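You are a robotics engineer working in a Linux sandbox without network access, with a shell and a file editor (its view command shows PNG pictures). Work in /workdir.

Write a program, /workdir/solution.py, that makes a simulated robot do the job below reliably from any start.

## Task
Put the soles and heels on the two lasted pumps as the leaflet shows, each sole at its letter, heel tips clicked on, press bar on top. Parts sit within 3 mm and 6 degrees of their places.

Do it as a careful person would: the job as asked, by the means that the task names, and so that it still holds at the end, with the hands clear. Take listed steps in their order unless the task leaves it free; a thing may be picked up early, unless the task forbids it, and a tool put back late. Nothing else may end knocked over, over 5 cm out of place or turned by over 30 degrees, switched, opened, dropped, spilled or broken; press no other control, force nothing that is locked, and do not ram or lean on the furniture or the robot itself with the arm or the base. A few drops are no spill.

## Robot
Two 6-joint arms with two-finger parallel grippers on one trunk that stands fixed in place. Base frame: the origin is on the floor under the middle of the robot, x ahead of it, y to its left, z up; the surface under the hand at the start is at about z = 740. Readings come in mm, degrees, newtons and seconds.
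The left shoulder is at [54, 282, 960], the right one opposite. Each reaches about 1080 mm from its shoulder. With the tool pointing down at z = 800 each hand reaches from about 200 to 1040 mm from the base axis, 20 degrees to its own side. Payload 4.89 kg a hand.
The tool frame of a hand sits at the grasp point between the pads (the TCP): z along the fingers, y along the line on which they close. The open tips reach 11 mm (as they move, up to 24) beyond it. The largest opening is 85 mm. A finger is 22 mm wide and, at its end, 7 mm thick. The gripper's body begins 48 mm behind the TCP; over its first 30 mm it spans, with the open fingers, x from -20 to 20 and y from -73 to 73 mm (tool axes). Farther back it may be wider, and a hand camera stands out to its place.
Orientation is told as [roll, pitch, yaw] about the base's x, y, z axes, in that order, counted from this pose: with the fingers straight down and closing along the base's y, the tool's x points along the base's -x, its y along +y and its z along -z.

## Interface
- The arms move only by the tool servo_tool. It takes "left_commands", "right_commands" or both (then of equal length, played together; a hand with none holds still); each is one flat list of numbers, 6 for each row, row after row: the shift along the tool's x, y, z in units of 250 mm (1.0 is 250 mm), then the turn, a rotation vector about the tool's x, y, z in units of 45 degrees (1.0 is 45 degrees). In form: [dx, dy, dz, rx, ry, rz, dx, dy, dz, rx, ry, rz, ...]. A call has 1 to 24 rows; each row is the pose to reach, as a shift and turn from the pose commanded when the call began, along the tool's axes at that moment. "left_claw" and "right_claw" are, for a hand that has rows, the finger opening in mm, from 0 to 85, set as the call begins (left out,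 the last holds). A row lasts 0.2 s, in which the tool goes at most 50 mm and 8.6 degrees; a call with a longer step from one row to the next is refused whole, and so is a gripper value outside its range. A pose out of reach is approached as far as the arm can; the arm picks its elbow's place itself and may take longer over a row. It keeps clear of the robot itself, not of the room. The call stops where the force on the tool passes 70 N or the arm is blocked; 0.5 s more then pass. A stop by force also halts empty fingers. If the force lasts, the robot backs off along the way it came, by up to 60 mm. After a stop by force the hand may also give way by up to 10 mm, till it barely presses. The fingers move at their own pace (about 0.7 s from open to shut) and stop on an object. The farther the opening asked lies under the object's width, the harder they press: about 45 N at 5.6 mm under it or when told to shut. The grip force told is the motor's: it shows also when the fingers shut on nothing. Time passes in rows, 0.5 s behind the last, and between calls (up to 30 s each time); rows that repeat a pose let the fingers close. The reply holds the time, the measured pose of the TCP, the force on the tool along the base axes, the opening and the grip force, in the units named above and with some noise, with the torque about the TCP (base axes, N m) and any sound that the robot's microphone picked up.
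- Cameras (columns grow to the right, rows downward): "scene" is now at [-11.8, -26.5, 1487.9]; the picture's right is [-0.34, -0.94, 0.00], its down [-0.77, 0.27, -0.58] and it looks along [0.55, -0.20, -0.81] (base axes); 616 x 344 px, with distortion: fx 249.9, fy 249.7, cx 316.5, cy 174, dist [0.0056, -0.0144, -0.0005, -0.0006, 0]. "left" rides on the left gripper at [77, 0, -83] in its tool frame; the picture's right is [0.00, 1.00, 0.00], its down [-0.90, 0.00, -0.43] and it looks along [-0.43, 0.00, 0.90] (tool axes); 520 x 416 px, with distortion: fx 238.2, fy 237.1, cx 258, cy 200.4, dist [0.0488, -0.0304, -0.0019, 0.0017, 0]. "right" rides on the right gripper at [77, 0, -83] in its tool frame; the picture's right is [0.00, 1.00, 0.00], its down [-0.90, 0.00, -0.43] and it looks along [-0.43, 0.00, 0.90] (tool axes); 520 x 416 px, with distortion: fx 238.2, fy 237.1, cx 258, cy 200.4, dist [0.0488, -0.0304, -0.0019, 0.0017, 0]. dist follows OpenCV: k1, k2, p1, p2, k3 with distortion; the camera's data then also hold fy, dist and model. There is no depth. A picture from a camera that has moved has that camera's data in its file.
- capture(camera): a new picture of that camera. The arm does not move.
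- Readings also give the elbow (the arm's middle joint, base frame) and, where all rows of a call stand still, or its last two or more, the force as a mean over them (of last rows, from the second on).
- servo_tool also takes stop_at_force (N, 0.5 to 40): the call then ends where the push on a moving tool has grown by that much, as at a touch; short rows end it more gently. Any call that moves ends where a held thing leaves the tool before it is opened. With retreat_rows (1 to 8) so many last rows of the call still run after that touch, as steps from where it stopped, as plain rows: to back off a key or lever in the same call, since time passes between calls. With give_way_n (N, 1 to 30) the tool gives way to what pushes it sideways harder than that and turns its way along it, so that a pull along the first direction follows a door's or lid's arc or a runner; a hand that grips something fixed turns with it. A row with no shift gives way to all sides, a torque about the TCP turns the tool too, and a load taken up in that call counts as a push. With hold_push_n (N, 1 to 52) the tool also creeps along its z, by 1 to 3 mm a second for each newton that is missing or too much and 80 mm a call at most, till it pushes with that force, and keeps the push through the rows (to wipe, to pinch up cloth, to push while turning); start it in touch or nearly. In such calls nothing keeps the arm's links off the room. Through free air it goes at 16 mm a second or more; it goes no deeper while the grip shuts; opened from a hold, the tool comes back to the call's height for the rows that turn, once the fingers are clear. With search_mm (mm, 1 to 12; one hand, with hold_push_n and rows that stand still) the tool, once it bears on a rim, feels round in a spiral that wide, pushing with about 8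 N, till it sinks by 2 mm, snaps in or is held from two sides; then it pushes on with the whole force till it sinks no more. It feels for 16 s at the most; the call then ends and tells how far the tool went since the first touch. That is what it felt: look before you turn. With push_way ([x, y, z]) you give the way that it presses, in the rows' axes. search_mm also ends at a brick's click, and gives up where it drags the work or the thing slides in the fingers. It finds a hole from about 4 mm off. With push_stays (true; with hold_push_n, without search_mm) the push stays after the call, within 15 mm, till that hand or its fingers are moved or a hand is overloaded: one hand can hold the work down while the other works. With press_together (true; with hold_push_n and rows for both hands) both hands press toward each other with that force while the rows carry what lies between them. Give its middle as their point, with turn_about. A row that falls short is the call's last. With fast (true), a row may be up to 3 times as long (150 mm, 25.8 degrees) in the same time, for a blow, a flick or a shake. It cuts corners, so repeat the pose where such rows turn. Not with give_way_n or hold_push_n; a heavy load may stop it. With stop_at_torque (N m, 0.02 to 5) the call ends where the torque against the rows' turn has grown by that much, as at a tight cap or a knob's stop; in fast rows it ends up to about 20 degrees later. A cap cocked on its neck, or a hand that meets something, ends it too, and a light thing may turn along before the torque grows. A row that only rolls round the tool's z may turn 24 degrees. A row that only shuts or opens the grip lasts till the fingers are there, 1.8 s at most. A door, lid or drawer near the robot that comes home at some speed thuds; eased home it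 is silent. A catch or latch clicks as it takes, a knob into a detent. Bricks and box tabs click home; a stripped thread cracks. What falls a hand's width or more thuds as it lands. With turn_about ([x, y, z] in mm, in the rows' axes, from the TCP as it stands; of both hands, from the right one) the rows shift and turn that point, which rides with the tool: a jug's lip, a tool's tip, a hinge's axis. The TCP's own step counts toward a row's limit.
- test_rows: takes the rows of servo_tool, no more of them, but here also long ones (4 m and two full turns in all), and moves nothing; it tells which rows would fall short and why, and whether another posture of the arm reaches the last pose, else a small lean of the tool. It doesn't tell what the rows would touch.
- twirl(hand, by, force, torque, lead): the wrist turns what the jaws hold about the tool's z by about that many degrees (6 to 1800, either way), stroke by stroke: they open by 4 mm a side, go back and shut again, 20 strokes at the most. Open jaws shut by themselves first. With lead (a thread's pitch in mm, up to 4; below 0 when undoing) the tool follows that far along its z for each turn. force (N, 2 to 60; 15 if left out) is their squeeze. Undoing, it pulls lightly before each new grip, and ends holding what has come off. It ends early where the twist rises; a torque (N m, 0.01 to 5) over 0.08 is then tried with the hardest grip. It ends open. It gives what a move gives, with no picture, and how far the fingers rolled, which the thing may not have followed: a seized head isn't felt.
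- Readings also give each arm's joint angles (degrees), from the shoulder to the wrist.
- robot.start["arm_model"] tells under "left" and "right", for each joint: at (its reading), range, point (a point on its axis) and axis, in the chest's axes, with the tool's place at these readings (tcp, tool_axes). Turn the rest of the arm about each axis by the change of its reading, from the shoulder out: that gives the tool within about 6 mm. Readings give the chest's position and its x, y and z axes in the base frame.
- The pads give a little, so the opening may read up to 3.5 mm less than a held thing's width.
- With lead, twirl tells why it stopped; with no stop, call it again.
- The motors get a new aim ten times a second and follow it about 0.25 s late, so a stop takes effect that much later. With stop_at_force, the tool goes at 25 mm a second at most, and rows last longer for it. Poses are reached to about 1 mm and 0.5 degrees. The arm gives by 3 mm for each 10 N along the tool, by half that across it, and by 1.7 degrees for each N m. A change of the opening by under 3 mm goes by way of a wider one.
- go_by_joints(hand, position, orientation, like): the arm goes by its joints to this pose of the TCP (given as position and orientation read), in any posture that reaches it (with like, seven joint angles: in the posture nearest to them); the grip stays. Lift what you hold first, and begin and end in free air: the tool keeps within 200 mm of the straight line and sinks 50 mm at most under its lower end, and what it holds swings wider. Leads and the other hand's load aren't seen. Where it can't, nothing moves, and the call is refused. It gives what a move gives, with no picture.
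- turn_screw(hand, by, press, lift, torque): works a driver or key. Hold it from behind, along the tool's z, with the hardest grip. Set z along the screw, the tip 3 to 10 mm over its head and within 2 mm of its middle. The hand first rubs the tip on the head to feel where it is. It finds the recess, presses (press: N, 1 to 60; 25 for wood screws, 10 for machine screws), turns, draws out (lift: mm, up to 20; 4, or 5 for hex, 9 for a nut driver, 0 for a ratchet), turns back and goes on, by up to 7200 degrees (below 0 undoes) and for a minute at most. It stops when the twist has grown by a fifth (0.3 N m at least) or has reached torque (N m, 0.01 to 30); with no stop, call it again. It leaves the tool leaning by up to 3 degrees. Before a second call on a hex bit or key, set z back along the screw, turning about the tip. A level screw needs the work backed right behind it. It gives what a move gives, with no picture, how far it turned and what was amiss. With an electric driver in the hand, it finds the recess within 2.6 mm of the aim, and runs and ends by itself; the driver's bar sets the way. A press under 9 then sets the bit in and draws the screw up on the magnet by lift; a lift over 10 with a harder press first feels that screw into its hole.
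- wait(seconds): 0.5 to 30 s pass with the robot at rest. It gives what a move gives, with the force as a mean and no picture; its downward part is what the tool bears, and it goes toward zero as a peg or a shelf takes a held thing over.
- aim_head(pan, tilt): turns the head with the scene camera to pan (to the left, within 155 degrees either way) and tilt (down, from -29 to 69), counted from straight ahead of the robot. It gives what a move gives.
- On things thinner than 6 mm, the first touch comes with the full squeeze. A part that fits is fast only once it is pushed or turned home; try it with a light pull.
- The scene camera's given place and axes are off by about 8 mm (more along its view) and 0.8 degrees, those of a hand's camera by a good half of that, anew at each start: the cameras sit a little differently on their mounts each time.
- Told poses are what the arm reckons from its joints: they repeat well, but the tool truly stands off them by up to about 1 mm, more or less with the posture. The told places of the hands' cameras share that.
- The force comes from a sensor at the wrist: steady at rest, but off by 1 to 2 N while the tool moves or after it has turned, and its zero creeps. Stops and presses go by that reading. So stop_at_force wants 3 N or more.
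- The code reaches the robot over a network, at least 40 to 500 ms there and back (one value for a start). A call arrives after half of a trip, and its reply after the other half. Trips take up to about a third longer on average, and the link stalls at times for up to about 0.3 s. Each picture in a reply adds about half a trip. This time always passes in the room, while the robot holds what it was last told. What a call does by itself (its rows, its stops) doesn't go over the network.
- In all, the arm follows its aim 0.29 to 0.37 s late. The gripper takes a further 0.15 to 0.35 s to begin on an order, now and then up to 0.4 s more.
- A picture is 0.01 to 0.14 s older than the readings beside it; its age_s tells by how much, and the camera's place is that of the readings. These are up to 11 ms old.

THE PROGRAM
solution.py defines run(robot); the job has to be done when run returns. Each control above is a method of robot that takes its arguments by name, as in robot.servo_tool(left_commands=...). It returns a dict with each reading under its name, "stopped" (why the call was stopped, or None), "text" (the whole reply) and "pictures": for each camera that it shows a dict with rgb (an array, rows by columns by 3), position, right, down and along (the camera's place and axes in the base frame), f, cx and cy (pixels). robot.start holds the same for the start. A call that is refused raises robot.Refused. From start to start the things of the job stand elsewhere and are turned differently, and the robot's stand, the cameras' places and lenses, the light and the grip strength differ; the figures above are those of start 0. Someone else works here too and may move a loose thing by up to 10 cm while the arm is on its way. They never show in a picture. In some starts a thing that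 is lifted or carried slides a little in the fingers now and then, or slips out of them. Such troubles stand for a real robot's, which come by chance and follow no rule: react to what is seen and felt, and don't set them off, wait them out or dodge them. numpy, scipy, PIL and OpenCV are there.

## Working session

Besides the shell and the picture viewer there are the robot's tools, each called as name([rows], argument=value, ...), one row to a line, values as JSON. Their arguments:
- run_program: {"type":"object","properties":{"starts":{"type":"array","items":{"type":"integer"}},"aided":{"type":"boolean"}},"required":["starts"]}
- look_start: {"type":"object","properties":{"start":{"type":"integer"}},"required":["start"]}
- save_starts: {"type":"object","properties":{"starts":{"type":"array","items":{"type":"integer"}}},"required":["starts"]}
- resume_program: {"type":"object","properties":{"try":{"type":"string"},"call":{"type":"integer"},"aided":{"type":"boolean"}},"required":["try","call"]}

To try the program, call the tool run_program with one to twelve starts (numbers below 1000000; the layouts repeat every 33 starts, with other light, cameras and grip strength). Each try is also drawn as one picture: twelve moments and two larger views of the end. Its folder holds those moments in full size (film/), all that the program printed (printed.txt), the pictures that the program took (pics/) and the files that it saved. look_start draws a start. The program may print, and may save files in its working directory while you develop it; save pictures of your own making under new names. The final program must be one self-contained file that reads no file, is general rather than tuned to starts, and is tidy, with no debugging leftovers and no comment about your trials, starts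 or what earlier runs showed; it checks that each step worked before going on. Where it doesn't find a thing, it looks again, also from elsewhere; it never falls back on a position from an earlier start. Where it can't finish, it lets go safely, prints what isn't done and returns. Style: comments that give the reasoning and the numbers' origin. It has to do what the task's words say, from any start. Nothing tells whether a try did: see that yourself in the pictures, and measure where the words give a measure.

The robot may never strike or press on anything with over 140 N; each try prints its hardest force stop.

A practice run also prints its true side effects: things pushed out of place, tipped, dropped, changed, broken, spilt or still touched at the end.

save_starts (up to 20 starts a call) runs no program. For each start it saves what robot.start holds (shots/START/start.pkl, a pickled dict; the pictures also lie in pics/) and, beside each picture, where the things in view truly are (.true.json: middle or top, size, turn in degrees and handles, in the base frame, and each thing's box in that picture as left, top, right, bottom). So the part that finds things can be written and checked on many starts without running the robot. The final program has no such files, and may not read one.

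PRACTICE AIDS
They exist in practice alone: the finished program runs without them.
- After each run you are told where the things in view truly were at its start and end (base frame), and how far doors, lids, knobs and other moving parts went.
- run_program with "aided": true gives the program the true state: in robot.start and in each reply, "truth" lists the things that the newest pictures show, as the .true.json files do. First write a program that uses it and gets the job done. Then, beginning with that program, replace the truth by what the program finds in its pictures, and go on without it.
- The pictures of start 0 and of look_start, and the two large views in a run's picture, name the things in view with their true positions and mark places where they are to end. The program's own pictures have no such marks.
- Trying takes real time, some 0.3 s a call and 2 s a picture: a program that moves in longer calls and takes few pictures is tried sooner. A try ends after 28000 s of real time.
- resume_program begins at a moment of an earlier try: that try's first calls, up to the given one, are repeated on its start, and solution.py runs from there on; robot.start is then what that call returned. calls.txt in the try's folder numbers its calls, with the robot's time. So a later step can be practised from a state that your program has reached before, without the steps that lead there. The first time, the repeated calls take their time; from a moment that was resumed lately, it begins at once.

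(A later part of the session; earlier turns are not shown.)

```bash
cd /workdir && cat src/i_grip.py
```

```text
# ------------------------------------------------------------------------------------------------
# Choosing a grip
# ------------------------------------------------------------------------------------------------

def across(kind, x):
    """A site where the pads can take the part: its frame (on the underside, closing along y), width and height."""
    body, sides = kind.body, kind.rim[np.abs(kind.rim[:, 0, 0] - x) < 11, 1]
    ahead, aside, _ = np.sign(sides[:, 0].round(2)) @ sides
    frame = flat([x, 0, body.bottom(x)], np.degrees(np.arctan2(aside, ahead)))
    y = apply(inverse(frame), kind.skin[np.abs(kind.skin[:, 0] - x) < 11])[:, 1]
    slope = np.degrees(np.arctan2(body.bottom(x + 5) - body.bottom(x - 5), 10))
    return (frame @ shift(0, (y.min() + y.max()) / 2, 0) @ turn([0, -slope, 0]), np.ptp(y),
            float(body.top(x) - body.bottom(x)))


def lengthwise(kind):
    return flat([kind.centre[0], 0, 0], 90), kind.body.high[0] - kind.body.low[0], kind.body.high[2]


def askew(kind, heading):
    """Between the two outermost points at any heading. The part may turn in such a grip."""
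    skin = apply(turn([0, 0, -heading]), kind.skin)
    x, y, _ = (skin[skin[:, 1].argmin()] + skin[skin[:, 1].argmax()]) / 2
    return turn([0, 0, heading]) @ shift(x, y, 0), np.ptp(skin[:, 1]), kind.body.high[2]


def by_faces(sites):
    """The same sites for a part that lies on its side."""
    return [((frame @ shift(0, 0, height / 2) @ turn([roll, 0, 0]) @ shift(0, 0, -width / 2), height, width),
             penalty + 1) for (frame, width, height), penalty in sites for roll in (90, -90)]


def grip_sites(thing, only_to_move, ahead):
    """The sites worth trying, each with a penalty. On long parts they lie `ahead` of the usual ones."""
    kind = thing.kind
    if kind is SHANK:  # best near its holes, where an error in heading matters least
        sites = [(across(kind, x + ahead), 0 if only_to_move else 0.05 * abs(x - 10))
                 for x in (-8, 10, 28, 50, 75, 100)]
        return sites + by_faces(sites) * only_to_move
    if kind in SOLES.values():  # where its sides are parallel
        return [(across(kind, x + ahead), penalty) for x, penalty in ((5, 3), (50, 0), (66, 1), (140, 4))]
    if kind is BAR:  # it is heavy, and would tip in the fingers
        sites = [(across(kind, x + ahead), abs(x) / 12) for x in (0, -34, 34, -60, 60)]
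        return sites + by_faces(sites[1:]) * only_to_move
    others = [(askew(kind, a), 22 if thing.on_back else 7) for a in (-68, -45, -22, 22, 45, 68)] * only_to_move
    if kind in (CORK, PAD):
        return [(lengthwise(kind), 0), (across(kind, -10), 4)] + others
    return [(across(kind, 8), 0), (lengthwise(kind), 2.5)] + others


class Grip:
    """The tool's pose in the part's frame, and what the planner has worked out for it."""

    def __init__(self, thing, tool, width, bite, cost):
        self.kind, self.guise, self.spot, self.on_back = thing.kind, thing.guise, thing.centre, thing.on_back
        self.tool, self.width, self.bite, self.cost = tool, width, bite, cost
        self.hand = self.opening = self.way_in = self.way_out = self.goal = self.drop = self.taken = None

    def over(self, height):
        """The tool's pose that holds the part so high over its goal."""
        return shift(height * UP) @ self.goal @ self.tool

    def height(self):
        return (self.hand.pose @ inverse(self.tool))[2, 3] - self.goal[2, 3]

    def releases(self):
        """Ways to let go of the part over the bench, the best first: cost, pose, and the guise it ends in.

        A part that has fallen over is stood on an edge, leaning so that it tips right side up. The
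        thin parts would balance at 83 degrees or more, the tip at 80, the block at 74, the bar,
        sideways, at 58. Failing that, the part is laid down as it was.
        """
        kind, fingers, body = self.kind, finger_points(self.width + 10), body_points(self.width + 10)
        lying = turn([180, 0, 0]) if self.on_back else kind.rests[0]
        tilts = (12, 24, 36, 48, 58, 66) + (72,) * (kind in (TIP, *THIN))
        ways = [(tilt / 12, lying @ turn(sign * tilt * axis), kind) for tilt in tilts for axis in np.eye(3)[:2]
                for sign in (1, -1) if tilt < 40 or axis[1] or kind.radius < 40]
        as_it_was = 25 if self.on_back else 15, self.guise.rests[0], self.guise
        for cost, pose, guise in [(0, lying, kind), *ways, as_it_was]:
            pose = standing(kind, pose)
            tool, skin = pose @ self.tool, apply(pose, kind.skin)
            fall = max(0, 0.3 - apply(tool, fingers)[:, 2].min(), 3 - apply(tool, body)[:, 2].min())
            length, to_palm = (np.linalg.norm(points - skin[skin[:, 2].argmin()], axis=1)
                               for points in (skin, apply(tool, body[np.abs(body[:, 1]) < 22])))
            caught = guise is kind and (lying @ self.tool)[2, 2] > 0.3 and length.max() + 5 > to_palm.min()
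            if fall < 12 and not caught and tool[2, 2] < 0 and apply(tool, -WRIST_TO_TCP * UP)[2] > 110:
                yield cost, shift(fall * UP) @ pose, guise


def standing(kind, pose):
    """The pose, shifted so that the part stands on the origin."""
    return shift(-np.r_[apply(pose, kind.centre)[:2], apply(pose, kind.skin)[:, 2].min()]) @ pose


def possible_grips(thing, only_to_move, between):
    """The tool may lean about the line on which it closes; for a mere move also a little across it.

    `between` is added to all the sites, rolls and pitches.
    """
    grips, enough = [], 5.5 if thing.kind is SHANK else 4.4  # a thin part pops out of the very tips
    rolls = np.add((0, -6, 6, -13, 13, -24, 24, -34, 34) if only_to_move else (0,), between[1])
    for (frame, width, height), penalty in grip_sites(thing, only_to_move, between[0]):
        upright = (thing.pose @ frame)[2, 2]
        if abs(upright) < 0.3:  # one finger would have to get under the part
            continue
        if upright < 0 and only_to_move:
            frame = frame @ turn([180, 0, 0], np.array([0, 0, height / 2]))
        for roll, pitch in itertools.product(rolls, np.arange(-70, 71, 10) + between[2]):
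            lean = turn([roll, 0, 0]) @ turn([0, pitch, 0])
            slant = angle((thing.pose @ frame @ lean)[:3, 2], UP)
            if slant > 68:
                continue
            corner = 11 * np.clip(pitch / 25, -1, 1)  # a leaning pad grips with its lower corner
            rise = (11 - abs(corner)) * abs(np.sin(np.radians(pitch))) - width / 2 * abs(np.tan(np.radians(roll)))
            for bite, flip in itertools.product({2.4, 3.3, 4.4, 5.5, 7, max(height - 1.5, 3.3)}, (0, 180)):
                tool = (frame @ shift(0, 0, height - bite + rise) @ lean @ shift(-corner, 0, finger_reach(width))
                        @ DOWN @ turn([0, 0, flip]))
                shallow = 2 * max(enough - bite, 0) + 0.25 * max(height - 1.5 - bite, 0) + 0.1 * max(bite - height, 0)
                cost = penalty + shallow + 0.06 * abs(pitch) + 0.2 * abs(roll) + 0.02 * slant
                grips.append(Grip(thing, tool, width, bite, cost))
    return sorted(grips, key=lambda grip: grip.cost)


def along(pose, offsets, spacing=10):
    """The pose carried through these offsets, in small steps."""
    corners = np.vstack([np.zeros(3), offsets])
    return np.array([shift(point) @ pose for a, b in zip(corners, corners[1:])
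                     for point in np.linspace(a, b, int(np.linalg.norm(b - a) / spacing) + 2)[1:]])


class Planner(Lookout):
    def ways_out(self, thing):
        """Ways to lift the part, with costs: straight up, or first aside from under a shoe or a ledge."""
        skin = thinned(thing.kind.skin, 80)
        near_jig = self.jig.distance(apply(inverse(self.jig_pose) @ thing.pose, skin)).min() < 70
        top = UP * (max(BENCH + SEAT + RISE - thing.low[2], 50) if near_jig else 50)
        ways = []
        for reach in (0, 20, 45, 80, 120):
            for aside, rise in itertools.product(circle(0, 0, reach, 16 if reach else 1), (8, 18, 45)):
                way = [rise * UP, np.r_[aside, rise], np.r_[aside, 0] + top]
                room = self.room(along(thing.pose, way), skin, thing)
                # It may brush along what it leans on at first.
                ways.append((reach / 30 + 1.5 * max(-room[:2].min(), 0) + 1.5 * max(3 - room[2:].min(), 0), way))
        return [way for way in sorted(ways, key=lambda way: way[0]) if way[0] < 14]

    def check_pick(self, grip, thing, ways_out, care):
        """Fill in the opening and the ways in and out. Gives the cost of their tightness."""
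        def body_room(poses, opening):
            return min(self.room(poses, body_points(opening)).min(), self.arm_room(grip.hand, poses).min() + 3)

        pose, choices = thing.pose @ grip.tool, []
        for play, way in itertools.product((8, 5, 3), (45 * UP, -45 * pose[:3, 2])):
            opening = min(grip.width + 2 * play, 85)
            poses = np.vstack([pose[None], along(pose, [3 * UP, way])])
            fingers = self.room(poses, finger_points(opening), thing)
            if fingers[0] > 0.3 * care and fingers[1:].min() > care and (body := body_room(poses, opening)) > 3 * care:
                cost = 1.5 * max(3 - fingers[1:].min(), 0) + 0.3 * max(9 - body, 0) + 12 / play - 1.5
                choices.append((cost, opening, way))
                if cost < 0.9:
                    break
        if choices:
            cost, grip.opening, grip.way_in = min(choices, key=lambda choice: choice[0])
            gripper = np.vstack([finger_points(grip.width)[::2], body_points(grip.width)])
            ends = np.array([shift(way[-1]) @ pose for _, way in ways_out])
            roomy = (self.arm_room(grip.hand, ends) > 0) & (self.room(ends, body_points(grip.width)) > 5)
            for further, grip.way_out in itertools.islice(itertools.compress(ways_out, roomy), 12):
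                poses = along(pose, grip.way_out, 15)
                if self.arm_room(grip.hand, poses).min() > 0 and self.room(poses, gripper, thing).min() > 2 * care:
                    return cost + further
        return np.inf

    def check_place(self, grip, step):
        """Fill in the goal, and how far over it the fingers have to let go. Gives the cost."""
        camera = grip.tool @ MOUNT
        guide = grip.tool[:3, 3] * [1, 0, 0] if step.kind is BAR else np.zeros(3)
        seen = apply(inverse(camera), guide)
        cost = (0.15 * max(angle(camera[:3, 3] - guide, UP) - 45, 0)  # the camera has to see it in the fingers
                + 10 * max(abs(seen[1] / seen[2] + 0.1) - 0.5, 0))
        heights = np.array([0, 1, 2, 3, 4, 5, 6, 7, 8, 10, 12, 15, 25, 35, step.entry + 25])
        for place in step.places:
            goal = self.jig_pose @ place
            poses = np.array([shift(0, 0, height) @ goal @ grip.tool for height in heights])
            tipped = [poses[0] @ turn(4 * axis) for axis in np.r_[np.eye(3), -np.eye(3)]]  # to make up for a slide
            if self.arm_room(grip.hand, np.array([poses[0], poses[-1], *tipped])).min() < 0:
                continue
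            fingers = self.room(poses, np.vstack([finger_points(grip.width), finger_points(grip.width + 8)]))
            grip.drop = heights[np.argmax(fingers > -0.4)]
            body = self.room(poses[heights >= grip.drop], body_points(grip.width + 8)).min()
            if grip.drop <= 10 and fingers[heights >= grip.drop + 3].min() > 1.5 and body > 4:
                grip.goal = goal
                return cost + (0.5 if step.pinned else 1.2) * grip.drop + 0.2 * max(10 - body, 0)
        return np.inf

    def best_grip(self, thing, step=None, limit=30.0, between=(0, 0, 0), care=1.0):
        """The cheapest grip that takes the part to its place or, with no step, just off its spot.

        `care` scales the margins, which are 1 mm for the fingers and 3 mm for the gripper's body.
        """
        best, grips = None, possible_grips(thing, step is None, between)
        ways_out = self.ways_out(thing)
        if not grips or not ways_out:
            return None
        poses, widths = thing.pose @ np.array([grip.tool for grip in grips]), np.array([grip.width for grip in grips])
        for hand in self.hands:
            roomy = self.arm_room(hand, poses) > 0
            for width in set(widths):
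                for points, least in ((body_points(width)[::3], 3), (finger_points(width + 6), 0.3)):
                    some = roomy & (widths == width)
                    roomy[some] = self.room(poses[some], points, thing) > least * care
            for grip in map(copy.copy, itertools.compress(grips, roomy)):
                if grip.cost + ways_out[0][0] >= limit:
                    break
                grip.hand = hand
                grip.cost += 3 * sum(old.kind is grip.kind and old.hand is hand and grip.bite <= old.bite
                                     and max(gap(old.tool, grip.tool)) < 12
                                     for old in self.failed_grips)
                grip.cost += self.check_place(grip, step) if step else next(grip.releases(), [np.inf])[0]
                if grip.cost + ways_out[0][0] < limit:
                    grip.cost += self.check_pick(grip, thing, ways_out, care)
                    if grip.cost < limit:
                        best, limit = grip, grip.cost - 0.2
        return best

    def best_stroke(self, thing, length=60):
        """A hand and its poses for pushing the part, with shut fingers, to where there is more room over it."""
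        skin, fingers = apply(thing.pose, thing.kind.skin), apply_each(VIEWS, finger_points(0))
        lowest = fingers[..., 2].min(1)
        tips = fingers[..., 2] < lowest[:, None] + max(np.ptp(skin[:, 2]), 5)
        middles = np.sum(fingers * tips[..., None], 1) / tips.sum(1)[:, None]
        ways = unit(np.c_[circle(0, 0, 1, 24), np.zeros(24)])
        overhead = thing.centre + length * ways[:, None] + np.outer((100, 130, 160, 270), UP)
        merits = self.distance(overhead, thing, 150).mean(1) + self.random.uniform(0, 8, len(ways))
        for way in ways[np.argsort(-merits)]:
            if self.room(along(shift(2.5 * UP) @ thing.pose, [length * way]), thing.kind.skin, thing).min() < 0.5:
                continue
            poses = VIEWS.copy()
            ahead = np.where(tips, (fingers - middles[:, None]) @ way, 0).max(1)
            poses[:, :3, 3] = thing.centre - middles + np.outer(((skin - thing.centre) @ way).min() - 6 - ahead, way)
            poses[:, 2, 3] = skin[:, 2].min() + 1.5 - lowest
            for hand in self.hands:
                reached = poses[self.arm_room(hand, poses) > 0]
                for pose in sorted(reached, key=lambda pose: pose[2, 2]):
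                    path = along(shift(25 * UP) @ pose, [-25 * UP, length * way - 25 * UP, length * way], 8)
                    if (self.arm_room(hand, path).min() > 0 and self.room(path, body_points(0)).min() > 3
                            and self.room(path, finger_points(0), thing).min() > -1):  # they feel their way
                        return hand, pose, length * way
        return None, None, None

    def free_spot(self, grip):
        """Where to let go of the part on open bench, in the right hand's easy reach, and how it will lie."""
        kind, hand = grip.kind, grip.hand
        spots = np.array([shift(x, y, BENCH) for x in range(320, 600, 20) for y in range(-520, 260, 20)])
        in_doubt = kind in THIN and grip.on_back is not False  # then the camera has to fly over it
        for x, y in circle(0, 0, 45, 4) if in_doubt else [(0, 0)]:
            spots = spots[self.arm_room(self.right, spots @ shift(x, y, 30) @ DOWN) > 30]
        spots = spots[np.linalg.norm(spots[:, :2, 3] - self.right.base[:2], axis=1) < 780]
        gripper = np.vstack([finger_points(grip.width + 10), body_points(grip.width + 10)])[::4]
        for _, pose, guise in grip.releases():
            points = apply(pose @ grip.tool, gripper)
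            points = np.vstack([points[points[:, 2] < 55], apply(pose, kind.skin), apply(pose, kind.face)])
            choices = []
            for heading in range(0, 360, 20):
                places = spots @ turn([0, 0, heading])
                for height in (0, 50):
                    places = places[self.arm_room(hand, places @ shift(height * UP) @ pose @ grip.tool) > 15]
                if len(places):
                    around = self.open_bench(apply_each(places, points)[..., :2]).min(1)
                    merit = np.minimum(around, 40) - 0.03 * np.linalg.norm((places - hand.pose)[:, :3, 3], axis=1)
                    choices.append((merit.max(), around[merit.argmax()], places[merit.argmax()]))
            _, around, place = max(choices, key=lambda choice: choice[0], default=(0, 0, None))
            if around > 6:
                return place @ pose, Thing(guise, place @ standing(kind, guise.rests[0]))
        raise Setback("no free spot for the " + kind.name)

    def open_bench(self, points):
        """How far points lie from anything that stands on the bench, as seen from above."""
        corner, taken = np.array([0, -1000]), np.ones((1000, 550), np.uint8)
        for thing in self.things:
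            cells = (apply(thing.pose, thing.kind.skin)[:, :2] - corner) / 2
            cv2.fillConvexPoly(taken, cv2.convexHull(np.int32(cells)), 0)
        taken[:, :125] = 0  # the bench's front edge is at x = 195; stay 55 mm behind it
        return 2 * sample(cv2.distanceTransform(taken, cv2.DIST_L2, 5), (points - corner) / 2)
```

```bash
cd /workdir && cat src/a_base.py src/b_shapes.py src/c_work.py
```

```text
"""Fit soles and heels to two lasted pumps, in the leaflet's order.

Every part is a known rigid shape. Its pose comes from fitting that shape's edges to pictures of
the hand cameras: where it lies, again in the fingers just before it goes on, and once more when it
is on. Units are mm, degrees and newtons; a pose is a 4 x 4 matrix.
"""
import collections
import contextlib
import copy
import functools
import itertools

import cv2
import numpy as np
from scipy import ndimage
from scipy.spatial.transform import Rotation

# ------------------------------------------------------------------------------------------------
# Poses
# ------------------------------------------------------------------------------------------------

UP = np.array([0.0, 0.0, 1.0])


def unit(v):
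    v = np.asarray(v, float)
    return v / np.maximum(np.linalg.norm(v, axis=-1, keepdims=True), 1e-9)


def thinned(items, count):
    return items[np.linspace(0, len(items), min(count, len(items)), endpoint=False).astype(int)]


def shift(x, y=None, z=None):
    pose = np.eye(4)
    pose[:3, 3] = x if y is None else (x, y, z)
    return pose


def turn(vector, about=(0.0, 0.0, 0.0)):
    """The turn by a rotation vector (degrees) about a point."""
    pose = np.eye(4)
    pose[:3, :3] = cv2.Rodrigues(np.radians(np.asarray(vector, float)))[0]
    pose[:3, 3] = about - pose[:3, :3] @ about
    return pose


def flat(position, heading):
    return shift(position) @ turn([0, 0, heading])


def inverse(pose):
    out = np.eye(4)
    out[:3, :3] = pose[:3, :3].T
    out[:3, 3] = -pose[:3, 3] @ pose[:3, :3]
    return out


def apply(pose, points):
    return np.asarray(points, float) @ pose[:3, :3].T + pose[:3, 3]


def apply_each(poses, points):
    return points @ np.ascontiguousarray(poses[:, :3, :3].swapaxes(1, 2)) + poses[:, None, :3, 3]


def rotation_vector(pose):
    return Rotation.from_matrix(pose[:3, :3]).as_rotvec(degrees=True)


def angle(a, b):
    return float(np.degrees(np.arccos(np.clip(unit(a) @ unit(b), -1, 1))))


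def heading_of(pose):
    return float(np.degrees(np.arctan2(pose[1, 0], pose[0, 0])))


def swing(a, b):
    """The rotation vector of the shortest turn that takes direction a to direction b."""
    return unit(np.cross(a, b)) * angle(a, b)


def gap(a, b, point=(0.0, 0.0, 0.0)):
    """How far two poses are apart: mm at a point that rides with them, and degrees."""
    return (float(np.linalg.norm(apply(a, point) - apply(b, point))),
            float(np.linalg.norm(rotation_vector(inverse(a) @ b))))


# ------------------------------------------------------------------------------------------------
# Solids. All dimensions of the work were measured in calibrated close-up pictures.
# ------------------------------------------------------------------------------------------------

def join_distances(a, b):
    """Signed distance to a solid, from the signed distances in two perpendicular directions."""
    return np.hypot(np.maximum(a, 0), np.maximum(b, 0)) + np.minimum(np.maximum(a, b), 0)


def circle(x, y, radius, corners=12):
    a = np.arange(corners) * 2 * np.pi / corners
    radius = radius / np.cos(np.pi / corners)  # the sides' middles, which get sampled, lie on it
    return np.c_[x + radius * np.cos(a), y + radius * np.sin(a)]


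def rectangle(x0, x1, y0, y1):
    return np.array([[x0, y0], [x1, y0], [x1, y1], [x0, y1]], float)


def mirrored(half):
    """A counter-clockwise outline from its left half, given from back to front."""
    half = np.array(half, float)
    return np.vstack([half * [1, -1], half[::-1]])


def level(height):
    return height if callable(height) else lambda x: np.full(np.shape(x), float(height))


class Slab:
    """An outline drawn out between two heights, which may vary along x.

    With `head`, the top has that smaller outline, so the sides lean in.
    """

    def __init__(self, outline, bottom, top, head=None):
        self.outline, self.bottom, self.top = outline, level(bottom), level(top)
        self.head = outline if head is None else head
        x = np.linspace(outline[:, 0].min(), outline[:, 0].max(), 30)
        self.low = np.r_[outline.min(0), self.bottom(x).min()]
        self.high = np.r_[outline.max(0), self.top(x).max()]
        self.corner = self.low[:2] - 12
        size = np.ceil((self.high[:2] + 12 - self.corner) * 2).astype(int)  # half-mm cells
        inside = np.zeros(size[::-1], np.uint8)
        cv2.fillPoly(inside, [np.int32((outline - self.corner) * 32)], 1, shift=4)
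        self.field = (cv2.distanceTransform(1 - inside, cv2.DIST_L2, 5)
                      - cv2.distanceTransform(inside, cv2.DIST_L2, 5) + inside) / 2

    def across(self, p):
        """Signed distance from the outline, as seen from above."""
        cell = (p[..., :2] - self.corner) * 2
        kept = np.clip(cell, 0, np.array(self.field.shape[::-1]) - 1)
        i = (kept + 0.5).astype(int)
        near = self.field[i[..., 1], i[..., 0]]
        beyond = np.maximum(np.maximum(self.low[:2] - p[..., :2], p[..., :2] - self.high[:2]), 0)
        far = np.hypot(beyond[..., 0], beyond[..., 1])
        return np.where(far > 0, np.maximum(near, far), near)

    def distance(self, p):
        x = np.clip(p[..., 0], self.low[0], self.high[0])
        return join_distances(self.across(p), np.maximum(self.bottom(x) - p[..., 2], p[..., 2] - self.top(x)))

    def edges(self, spacing=2.5, hollow=False):
        """Samples of the upper and the lower rim.

        Each has: point, tangent, normal of the flat face, normal of the side, and the way to the
        other rim. A hollow slab is a hole or a pocket: its sides and its floor face inward.
        """
        count = len(self.outline)
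        lengths = np.linalg.norm(np.roll(self.outline, -1, 0) - self.outline, axis=1)
        steps = np.where(lengths < 0.5, 0, np.maximum(1, np.round(lengths / spacing))).astype(int)
        i = np.repeat(np.arange(count), steps)
        share = np.concatenate([(np.arange(n) + 0.5) / max(n, 1) for n in steps])[:, None]

        def rim(outline, height):
            way = outline[(i + 1) % count] - outline[i]
            p = outline[i] + share * way
            slope = np.clip(height(p[:, 0] + 0.5) - height(p[:, 0] - 0.5), -0.6, 0.6)
            return (np.c_[p, height(p[:, 0])], unit(np.c_[way, slope * way[:, 0]]),
                    unit(np.c_[-slope, 0 * slope, 1 + 0 * slope]))

        upper, along, face = rim(self.head, self.top)
        lower, along_below, floor = rim(self.outline, self.bottom)
        sign = -1 if hollow else 1
        side = sign * unit(np.cross(along, upper - lower))
        return (np.stack([upper, along, face, side, lower - upper], 1),
                np.stack([lower, along_below, -sign * floor, side, upper - lower], 1))

    def face_points(self, spacing, margin):
        x, y = np.meshgrid(*(np.arange(self.low[k] + margin + 0.5, self.high[k], spacing) for k in (0, 1)))
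        p = np.c_[x.ravel(), y.ravel(), self.top(x.ravel())]
        return p[self.across(p) <= -margin]


# ------------------------------------------------------------------------------------------------
# The work. A shoe's frame lies on its heel seat midway between the two pins, x toward the toe.
# ------------------------------------------------------------------------------------------------

BENCH = 740.0
SEAT = 95.0                # heel seat over the bench
SHOE_Y = 56.0              # each shoe's pins, from the jig's middle; +y is the one lettered L
PINS, PIN_TOP = (-12.0, 12.0), 41.0
POCKET = np.array([163.2, 6.3])   # middle of the cork's and the pad's pocket on the left shoe
POST_Y, POST_TOP = 116.0, 70.0
RISE = 36.0                # forepart over the heel seat
RECESS = 3.0               # depth of the shank's groove and the cork's pocket
STEEL, LEATHER = 2.0, 3.0  # thickness of shank and outsole
FORESOLE = 2.0             # the outsole's raised forepart, with the pad's pocket in it


def arch(x):
    """Height of the shoe's bottom along its length; shank and outsole follow it."""
    t = np.clip((np.asarray(x) - 26.3) / 109.2, 0, 1)
    return RISE * t * t * (3 - 2 * t)


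def heel_outline(back, front, half):
    a = np.linspace(0, np.pi / 2, 13)
    round_end = np.c_[back + 1.03 * half * (1 - np.cos(a) ** 0.87), half * np.sin(a) ** 0.87]
    return mirrored(np.vstack([round_end, [front, half]]))


def pad_outline(play=0.0):
    return mirrored([[-23 - play, 14 + 0.5 * play], [-15 - 0.3 * play, 20.4 + play],
                     [4 + 0.3 * play, 17.4 + play], [23 + play, 8 + 0.65 * play]])


def shank_outline():
    a = np.linspace(0, np.pi / 2, 5)
    return mirrored(np.vstack([np.c_[-15.2 - 5.6 * np.cos(a), 7 * np.sin(a)],
                               np.c_[116.2 + 5.3 * np.cos(a), 7 * np.sin(a)][::-1]]))


SOLE_X = np.array([-27.5, -24, -19, -13, -5, 5, 16, 28, 42, 56, 68, 80, 90, 100, 112, 124, 134, 144,
                   156, 168, 180, 200, 218.8])
SOLE_INNER = np.array([9.4, 15.9, 20.6, 23.5, 25.8, 27.1, 26.4, 24.3, 22.4, 21.8, 19.9, 18.4, 18.3, 21.2,
                       25.7, 27.9, 29.7, 29.9, 28.1, 25.5, 20.5, 11.3, 2.8])
SOLE_OUTER = np.array([9.4, 15.9, 20.6, 23.5, 25.8, 27.1, 26.4, 24.3, 22.4, 21.6, 22.5, 23.9, 26.1, 30.8,
                       37.0, 40.6, 42.9, 43.0, 40.4, 36.3, 29.2, 15.2, 1.5])


def sole_outline(side):
    left, right = (SOLE_OUTER, SOLE_INNER)[::side]
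    return np.vstack([[[-29.4, 0]], np.c_[SOLE_X, -right], np.c_[SOLE_X, left][::-1]])


def hole_rims(top, places=PINS, radius=2.83):
    return [Slab(circle(x, 0, radius), 0 if top else -4, top).edges(hollow=True)[0] for x in places]


class Kind:
    """A kind of thing: its solids, the edges that show in pictures, and its colour.

    `marks` are edges within the outline, such as holes, which tell one end from the other.
    `rests` are the rolls and pitches (toe down) at which the search for it begins; the first is
    how it lies on the bare bench. Where it looks different once it has fallen over, it has further `guises`.
    """

    def __init__(self, name, colour, slabs, marks=(), rests=((0, 0),), spacing=2.5):
        self.name, self.colour, self.slabs = name, colour, slabs
        self.rests = [turn([0, pitch, 0]) @ turn([roll, 0, 0]) for roll, pitch in rests]
        self.guises = [self]
        body = self.body = slabs[0]
        self.rim, under = body.edges(spacing)
        self.marks = np.vstack([self.rim[:0], *marks])
        self.edges = np.vstack([self.rim, under, self.marks])
        self.centre = (body.low + body.high) / 2
        self.radius = float(np.max(body.high - body.low)) / 2
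        self.face = body.face_points(max(np.sqrt(cv2.contourArea(np.float32(body.outline)) / 70), 4), 2.5)
        self.skin = np.vstack([self.rim[::2, 0], under[::2, 0]])


def on_edge(shank, side):
    """A shank on edge mirrors the bench in its faces; all that shows is its upper edge, a bright line."""
    guise = copy.copy(shank)
    guise.colour, guise.rests, guise.marks = "line", [turn([90 * side, 0, 0])], shank.marks[:0]
    upper = shank.edges[side * shank.edges[:, 0, 1] > 5]
    guise.face = (upper[:, 0] + upper[:, 4] / 2)[:len(upper) // 2]
    upper[:, 0] += 0.5 * upper[:, 2]  # blur widens so thin a line
    upper[:, 4] *= 10
    guise.rim = guise.edges = upper
    return guise


def rolled(kind, roll):
    """The guise of a part that has fallen on its side or on its back."""
    guise = copy.copy(kind)
    guise.rests = [turn([roll, 0, 0]) @ rest for rest in kind.rests[:3]]
    if roll == 180:
        count = len(kind.rim)
        guise.rim, guise.marks = kind.edges[count:2 * count], np.vstack(hole_rims(0)) * [1, -1, -1]
        guise.edges = np.vstack([kind.edges[:2 * count], guise.marks])
        guise.face = np.c_[kind.face[:, :2], kind.body.bottom(kind.face[:, 0])]
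    return guise


def outsole(name, side):
    body = Slab(sole_outline(side), arch, lambda x: arch(x) + LEATHER + FORESOLE * (x > 134))
    pocket = Slab(pad_outline(1.6) + POCKET * [1, side], RISE + LEATHER, RISE + LEATHER + FORESOLE)
    return Kind(name, "leather", [body], hole_rims(LEATHER) + [pocket.edges(4, hollow=True)[0]],
                ((0, 12.5), (0, 7), (0, 0), (30, 8), (-30, 8)), 4)


def heel_part(name, colour, foot, head, height, pierced=True):
    return Kind(name, colour, [Slab(heel_outline(*foot), 0, height, heel_outline(*head))],
                hole_rims(height) if pierced else ())


def parts_board(side):
    """The board with its rests for the outsole and the shank, and the pedestals of the thin parts."""
    rests = [(-116, -76, -97, -65, 14), (44, 68, -105, -57, 49), (-144, -104, -2, 8, 14), (-9, -4, -11, 17, 50),
             (38, 62, -7, 13, 14), (116, 140, -7, 13, 14), (-56, -28, 69, 93, 14), (114, 140, 69, 93, 14)]
    slabs = [Slab(rectangle(x0, x1, *sorted((side * y0, side * y1))), 0, top) for x0, x1, y0, y1, top in rests]
    return Kind("parts board", "board", [Slab(rectangle(-162, 162, -122, 122), 0, 6)] + slabs,
                [slab.edges(5)[0] for slab in slabs[:4]], spacing=10)


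SHANK = Kind("steel shank", "steel", [Slab(shank_outline(), arch, lambda x: arch(x) + STEEL)],
             hole_rims(STEEL), ((0, 20.5), (0, 13), (0, 0)))
CORK = Kind("cork filler", "cork", [Slab(pad_outline(), 0, 3)])
PAD = Kind("grip pad", "black", [Slab(pad_outline(), 0, 5)])
SOLES = {1: outsole("left outsole", 1), -1: outsole("right outsole", -1)}
BLOCK = heel_part("heel block", "maroon", (-28.1, 27.1, 25.5), (-25.6, 24.7, 23.0), 16)
TRIM = heel_part("heel trim", "brass", (-25.42, 24.72, 22.92), (-25.05, 24.35, 22.55), 4)
LIFT = heel_part("heel lift", "pine", (-24.9, 24.4, 22.5), (-23.7, 23.1, 21.3), 12)
TIP = heel_part("heel tip", "black", (-23.6, 23.1, 21.1), (-23.2, 22.7, 20.7), 8, pierced=False)
KNOB = Slab(circle(0, 0, 11.5, 20), 10, 35)
BAR = Kind("press bar", "yellow", [Slab(rectangle(-130, 130, -12, 12), 0, 10), KNOB],
           hole_rims(10, (-POST_Y, POST_Y), 4.6) + [KNOB.edges(3)[0]], spacing=4)
BOARDS = {side: parts_board(side) for side in (1, -1)}
PLATE = Kind("jig plate", "blue", [Slab(rectangle(-62.2, 211.3, -128, 128), -SEAT, 8 - SEAT)]
             + [Slab(circle(x, y, 8), -SEAT, 14 - SEAT) for x in (-45, 195) for y in (-112, 112)], spacing=8)

SHANK.guises += [on_edge(SHANK, 1), on_edge(SHANK, -1)]
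BAR.guises += [rolled(BAR, 90)]
for two_sided in (SHANK, *SOLES.values(), BLOCK, LIFT, TIP):
    two_sided.guises.append(rolled(two_sided, 180))
THIN = (CORK, PAD, TRIM)  # to the search, these are the same either way up

STOCK = {SHANK: 2, CORK: 2, SOLES[1]: 1, SOLES[-1]: 1, PAD: 2, BLOCK: 2, TRIM: 2, LIFT: 2, TIP: 2, BAR: 1}


class Step:
    """A part and its place in the jig's frame. `entry` is how high over it the part meets its guides."""

    def __init__(self, kind, side, height):
        self.kind, self.side = kind, side
        self.pinned = kind not in (CORK, PAD)
        self.recess = {SHANK: RECESS, CORK: RECESS, PAD: FORESOLE}.get(kind, 0)
        x, y = POCKET if kind in (CORK, PAD, BAR) else (0, 0)
        self.places = [flat([x, side * (SHOE_Y + y), height], a) for a in ((90, -90) if kind is BAR else (0,))]
        self.entry = POST_TOP - height if kind is BAR else PIN_TOP - height if self.pinned else self.recess
        self.clear = self.entry + 30
        self.name = kind.name + {1: " on pump L", -1: " on pump R", 0: ""}[side]
        self.thing = self.goal = None  # once it has been put on
        self.doubts = 0  # how often it was in question which face of the part is up


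def leaflet():
    """The steps in the leaflet's order, with each part's height over the heel seat."""
    layers = [(SHANK, -RECESS), (CORK, RISE - RECESS), (None, 0), (PAD, RISE + LEATHER),
              (BLOCK, LEATHER), (TRIM, LEATHER + 16), (LIFT, LEATHER + 20), (TIP, LEATHER + 32)]
    return ([Step(kind or SOLES[side], side, height) for kind, height in layers for side in (1, -1)]
            + [Step(BAR, 0, RISE + LEATHER + 5)])


SURE = 0.65  # seen from near, a shape gets a merit of under 0.6 on the wrong thing, about 0.9 on the right one


class Thing:
    def __init__(self, kind, pose, merit=1.0):
        self.kind, self.guise, self.pose, self.merit, self.fitted = kind.guises[0], kind, pose, merit, False
        self.centre = apply(pose, kind.centre)
        self.on_back = None  # whether a thin part lies the wrong way up, once that is known
        corners = apply(pose, [c for slab in kind.slabs for c in itertools.product(*zip(slab.low, slab.high))])
        self.low, self.high = corners.min(0), corners.max(0)

    def encloses(self, points, margin):
        return np.all((points > self.low - margin) & (points < self.high + margin), -1)

    def overlaps(self, other):
        """Whether the two can only be sightings of one and the same thing."""
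        small, large = sorted((self, other), key=lambda thing: thing.kind.radius)
        if small.kind.radius < 0.6 * large.kind.radius and small.merit > SURE:  # it lies on the other
            return False
        return max(np.mean(a.distance(apply(b.pose, b.kind.face)) < (9 if a.kind is b.kind else 3))
                   for a, b in ((self, other), (other, self))) > 0.6

    def distance(self, points, reach=30):
        local = apply(inverse(self.pose), points)
        first, last = local.min(0) - reach, local.max(0) + reach
        return np.min([slab.distance(local) for slab in self.kind.slabs
                       if slab is self.kind.body or np.all(slab.low < last) and np.all(slab.high > first)], 0)


class Jig:
    """The plate with the two pumps, and the corner of the room that it is bolted into.

    Its frame lies midway between the two shoes' frames.
    """
    centre = np.array([75.0, 0.0, 0.0])

    def __init__(self):
        def last(x):
            return np.interp(x, [-29, 0, 50, 80, 110, 140, 170, 200, 219], [-55, -66, -65, -50, -28, -10, 2, 18, 30])

        self.shoes, self.rods, hollows = [], [], []
        for side in (1, -1):
            y = side * SHOE_Y
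            self.shoes.append(Slab(sole_outline(side) * [1, 1.015] + [0, y], last, arch))
            hollows += [Slab(pad_outline(1.6) + POCKET * [1, side] + [0, y], RISE - RECESS, RISE),
                        Slab(rectangle(-22.7, 134.8, y - 9, y + 9), lambda x: arch(x) - RECESS, arch)]
            self.rods += [(x, y, 2.5, PIN_TOP) for x in PINS] + [(POCKET[0], side * POST_Y, 4, POST_TOP)]
            self.rods += [(16, y, 14, -50), (156, side * 62, 10, 0)]  # the lasts' stands
        self.edges = np.vstack([rim for hollow in hollows for rim in hollow.edges(3.5, hollow=True)]
                               + [shoe.edges(8)[0] for shoe in self.shoes] + [PLATE.edges])
        self.pale = np.vstack([hollow.face_points(11, 2) for hollow in hollows])
        bottoms = np.vstack([shoe.face_points(11, 2) for shoe in self.shoes])
        self.maroon = bottoms[np.all([hollow.across(bottoms) > 2 for hollow in hollows], 0)]
        self.corner = np.array([-130.0, -200.0, -100.0])
        section = np.moveaxis(np.mgrid[0:1, 0:200, 0:125], 0, -1)[0] * 2.0 + self.corner
        self.field = np.array([np.float32(self.exact_distance(section + [2 * i, 0, 0])) for i in range(210)])

    def exact_distance(self, p):
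        return np.min([shoe.distance(p) for shoe in self.shoes]
                      + [join_distances(np.hypot(p[..., 0] - x, p[..., 1] - y) - radius, p[..., 2] - top)
                         for x, y, radius, top in self.rods], 0)

    def distance(self, p):
        """Distance from the shoes, pins and posts, out of a table of 2 mm cells."""
        cell = (p - self.corner) / 2
        kept = np.clip(cell, 0, np.array(self.field.shape) - 1)
        return (ndimage.map_coordinates(self.field, np.moveaxis(kept, -1, 0), order=1)
                + np.abs(cell - kept).max(-1) * 1.5)

    @staticmethod
    def room_distance(p):
        """Distance from the right wall, the back wall and the leaflet, which leans back on a ledge."""
        x, y, z = p[..., 0], p[..., 1], p[..., 2]
        slope = 0.893 * (252 - x) + 0.451 * (z - 35)
        front = np.maximum(slope, join_distances(250 - x, 20 - z))
        leaflet = join_distances(front, np.abs(y) - 225)
        return np.minimum(np.minimum(y + 480.5, 412.5 - x), leaflet)
```

```bash
cd /workdir && cat dev/drops.py | head -40; ls runs | sed 's/_.*//' | sort | uniq -c | tail -14; OMP_NUM_THREADS=1 timeout 300 python dev/drops.py 023 025 026 027 028 2>&1 | tail -50
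```

```text
"""Per pick: kind, bite, outcome, slide seen."""
import re,glob,sys,collections,numpy as np
H={'steel shank':2,'cork filler':3,'grip pad':5,'heel trim':4,'heel lift':12,'heel block':16,'heel tip':8,'press bar':10,'left outsole':3,'right outsole':3}
picks=[]
for f in sorted(sum((glob.glob(f'runs/{r}_*/log.txt') for r in sys.argv[1:]),[])):
    cur=None;kind=None
    for l in open(f):
        m=re.match(r'\d+  close . (\w+ \w+) ',l)
        if m:kind=m[1];cur=None
        m=re.match(r'(\d+)  pick (.) c\S+ tip\((\S+) (\S+) (\S+)\) z\((\S+) (\S+) (\S+)\).* w(\d+)/\d+ drop (\S+)',l)
        if m:
            cur=dict(run=f[5:-8],call=int(m[1]),kind=kind,tipz=float(m[5]),zz=float(m[8]),w=int(m[9]),drop=m[10],out='ok',dz=0,hand=m[2],at=None,fr=None);picks.append(cur);continue
        if cur is None:continue
        m=re.match(r'\d+   sight \S+ \((\S+) (\S+) (\S+)\)',l)
        if m:cur['dz']+=float(m[3])
        if 'PRINT' in l:
            cur['out']='drop' if ('slipped' in l or 'left the tool' in l) else 'noclose' if 'did not close' in l else 'unseen' if 'made out' in l else 'other';cur['at']=int(l.split()[0])-cur['call'];cur=None
        elif ' inspect' in l or 'STEP' in l:cur=None
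slippy={p['run'] for p in picks if p['out']=='drop' or p['dz']<-1.8}
print(len({p['run'] for p in picks}),'runs',len(slippy),'slippy')
for k in H:
    a=[p for p in picks if p['kind']==k];b=[p for p in a if p['run'] in slippy]
    print(k,len(a),dict(collections.Counter(p['out'] for p in a)),'slides',sorted(round(p['dz'],1) for p in b if p['dz']<-1.8))
    if k in('cork filler','grip pad','heel trim'):print('    ',collections.Counter((round(H[k]-p['tipz'],1),p['w'],p['drop']) for p in a).most_common(5))
for p in picks:
    if p['out']=='drop':print(p['run'],p['call'],p['kind'],p['hand'],'bite %.1f'%(H[p['kind']]-p['tipz']),'z',p['zz'],'w',p['w'],p['drop'],'+%d'%p['at'],'dz %.1f'%p['dz'])
      1 019
     12 020
     12 021
     12 022
     12 023
      3 024
     12 025
     12 026
     12 027
     12 028
      4 029
      3 030
      8 031
      8 032
36 runs 14 slippy
steel shank 93 {'ok': 87, 'noclose': 2, 'drop': 1, 'other': 3} slides [-7.4]
cork filler 88 {'ok': 75, 'noclose': 11, 'drop': 2} slides []
     [((3.3, 46, '3.0'), 75), ((1.4, 46, '3.0'), 3), ((5.7, 46, 'None'), 2), ((2.6, 40, 'None'), 2), ((3.3, 40, '3.0'), 1)]
grip pad 74 {'ok': 72, 'other': 1, 'drop': 1} slides []
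     [((4.4, 46, '2.0'), 41), ((4.4, 46, '3.0'), 10), ((4.4, 46, '1.0'), 7), ((2.5, 46, '2.0'), 5), ((2.5, 46, '1.0'), 3)]
heel trim 76 {'ok': 72, 'drop': 4} slides []
     [((4.4, 45, '1.0'), 19), ((4.4, 45, '0.0'), 12), ((2.5, 50, '1.0'), 11), ((4.4, 45, '2.0'), 7), ((2.5, 50, '0.0'), 6)]
heel lift 79 {'ok': 74, 'drop': 4, 'other': 1} slides []
heel block 75 {'ok': 72, 'drop': 2, 'other': 1} slides [-5.6, -3.5, -2.0, -1.9]
heel tip 72 {'ok': 72} slides [-2.1]
press bar 39 {'ok': 36, 'unseen': 1, 'drop': 2} slides [-5.6, -4.3, -3.3]
left outsole 41 {'ok': 40, 'drop': 1} slides [-3.5]
right outsole 43 {'ok': 37, 'drop': 4, 'noclose': 2} slides []
023_start172 655 press bar r bite 8.5 z -1.0 w 24 0.0 +7 dz 0.0
023_start173 384 heel block r bite 14.5 z -1.0 w 51 0.0 +7 dz 0.0
023_start181 211 left outsole r bite -36.7 z -0.91 w 73 None +8 dz 0.0
023_start185 374 right outsole r bite -6.5 z -0.91 w 43 2.0 +7 dz 0.0
023_start185 619 heel lift r bite 10.5 z -1.0 w 45 0.0 +7 dz 0.0
023_start186 113 steel shank r bite 1.0 z 0.41 w 2 None +7 dz 0.0
023_start186 513 heel trim r bite 0.6 z -0.94 w 50 1.0 +7 dz 0.0
023_start186 533 heel trim r bite 2.5 z -0.98 w 50 1.0 +9 dz 0.0
025_start204 175 cork filler r bite 3.3 z -1.0 w 46 3.0 +8 dz 0.0
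025_start204 333 grip pad r bite 4.4 z -1.0 w 46 2.0 +8 dz 0.0
025_start207 312 right outsole r bite 0.0 z -0.95 w 45 2.0 +7 dz 0.0
025_start221 504 right outsole r bite -0.5 z -0.99 w 45 None +8 dz 0.0
025_start221 794 heel lift r bite 8.6 z -0.98 w 45 0.0 +8 dz 0.0
026_start208 522 heel lift l bite 10.5 z -1.0 w 45 0.0 +9 dz 0.0
026_start222 284 cork filler r bite 3.3 z -1.0 w 46 3.0 +8 dz 0.0
026_start222 682 heel trim r bite 2.5 z -0.98 w 45 2.0 +7 dz 0.0
026_start225 237 right outsole r bite 0.0 z -0.95 w 45 2.0 +7 dz 0.0
026_start225 359 heel block r bite 14.5 z -1.0 w 51 0.0 +8 dz 0.0
026_start225 438 heel trim r bite 4.4 z -1.0 w 45 1.0 +8 dz 0.0
026_start225 639 press bar r bite 8.5 z -1.0 w 24 0.0 +8 dz 0.0
026_start228 542 heel lift l bite 10.5 z -1.0 w 45 0.0 +7 dz 0.0
```

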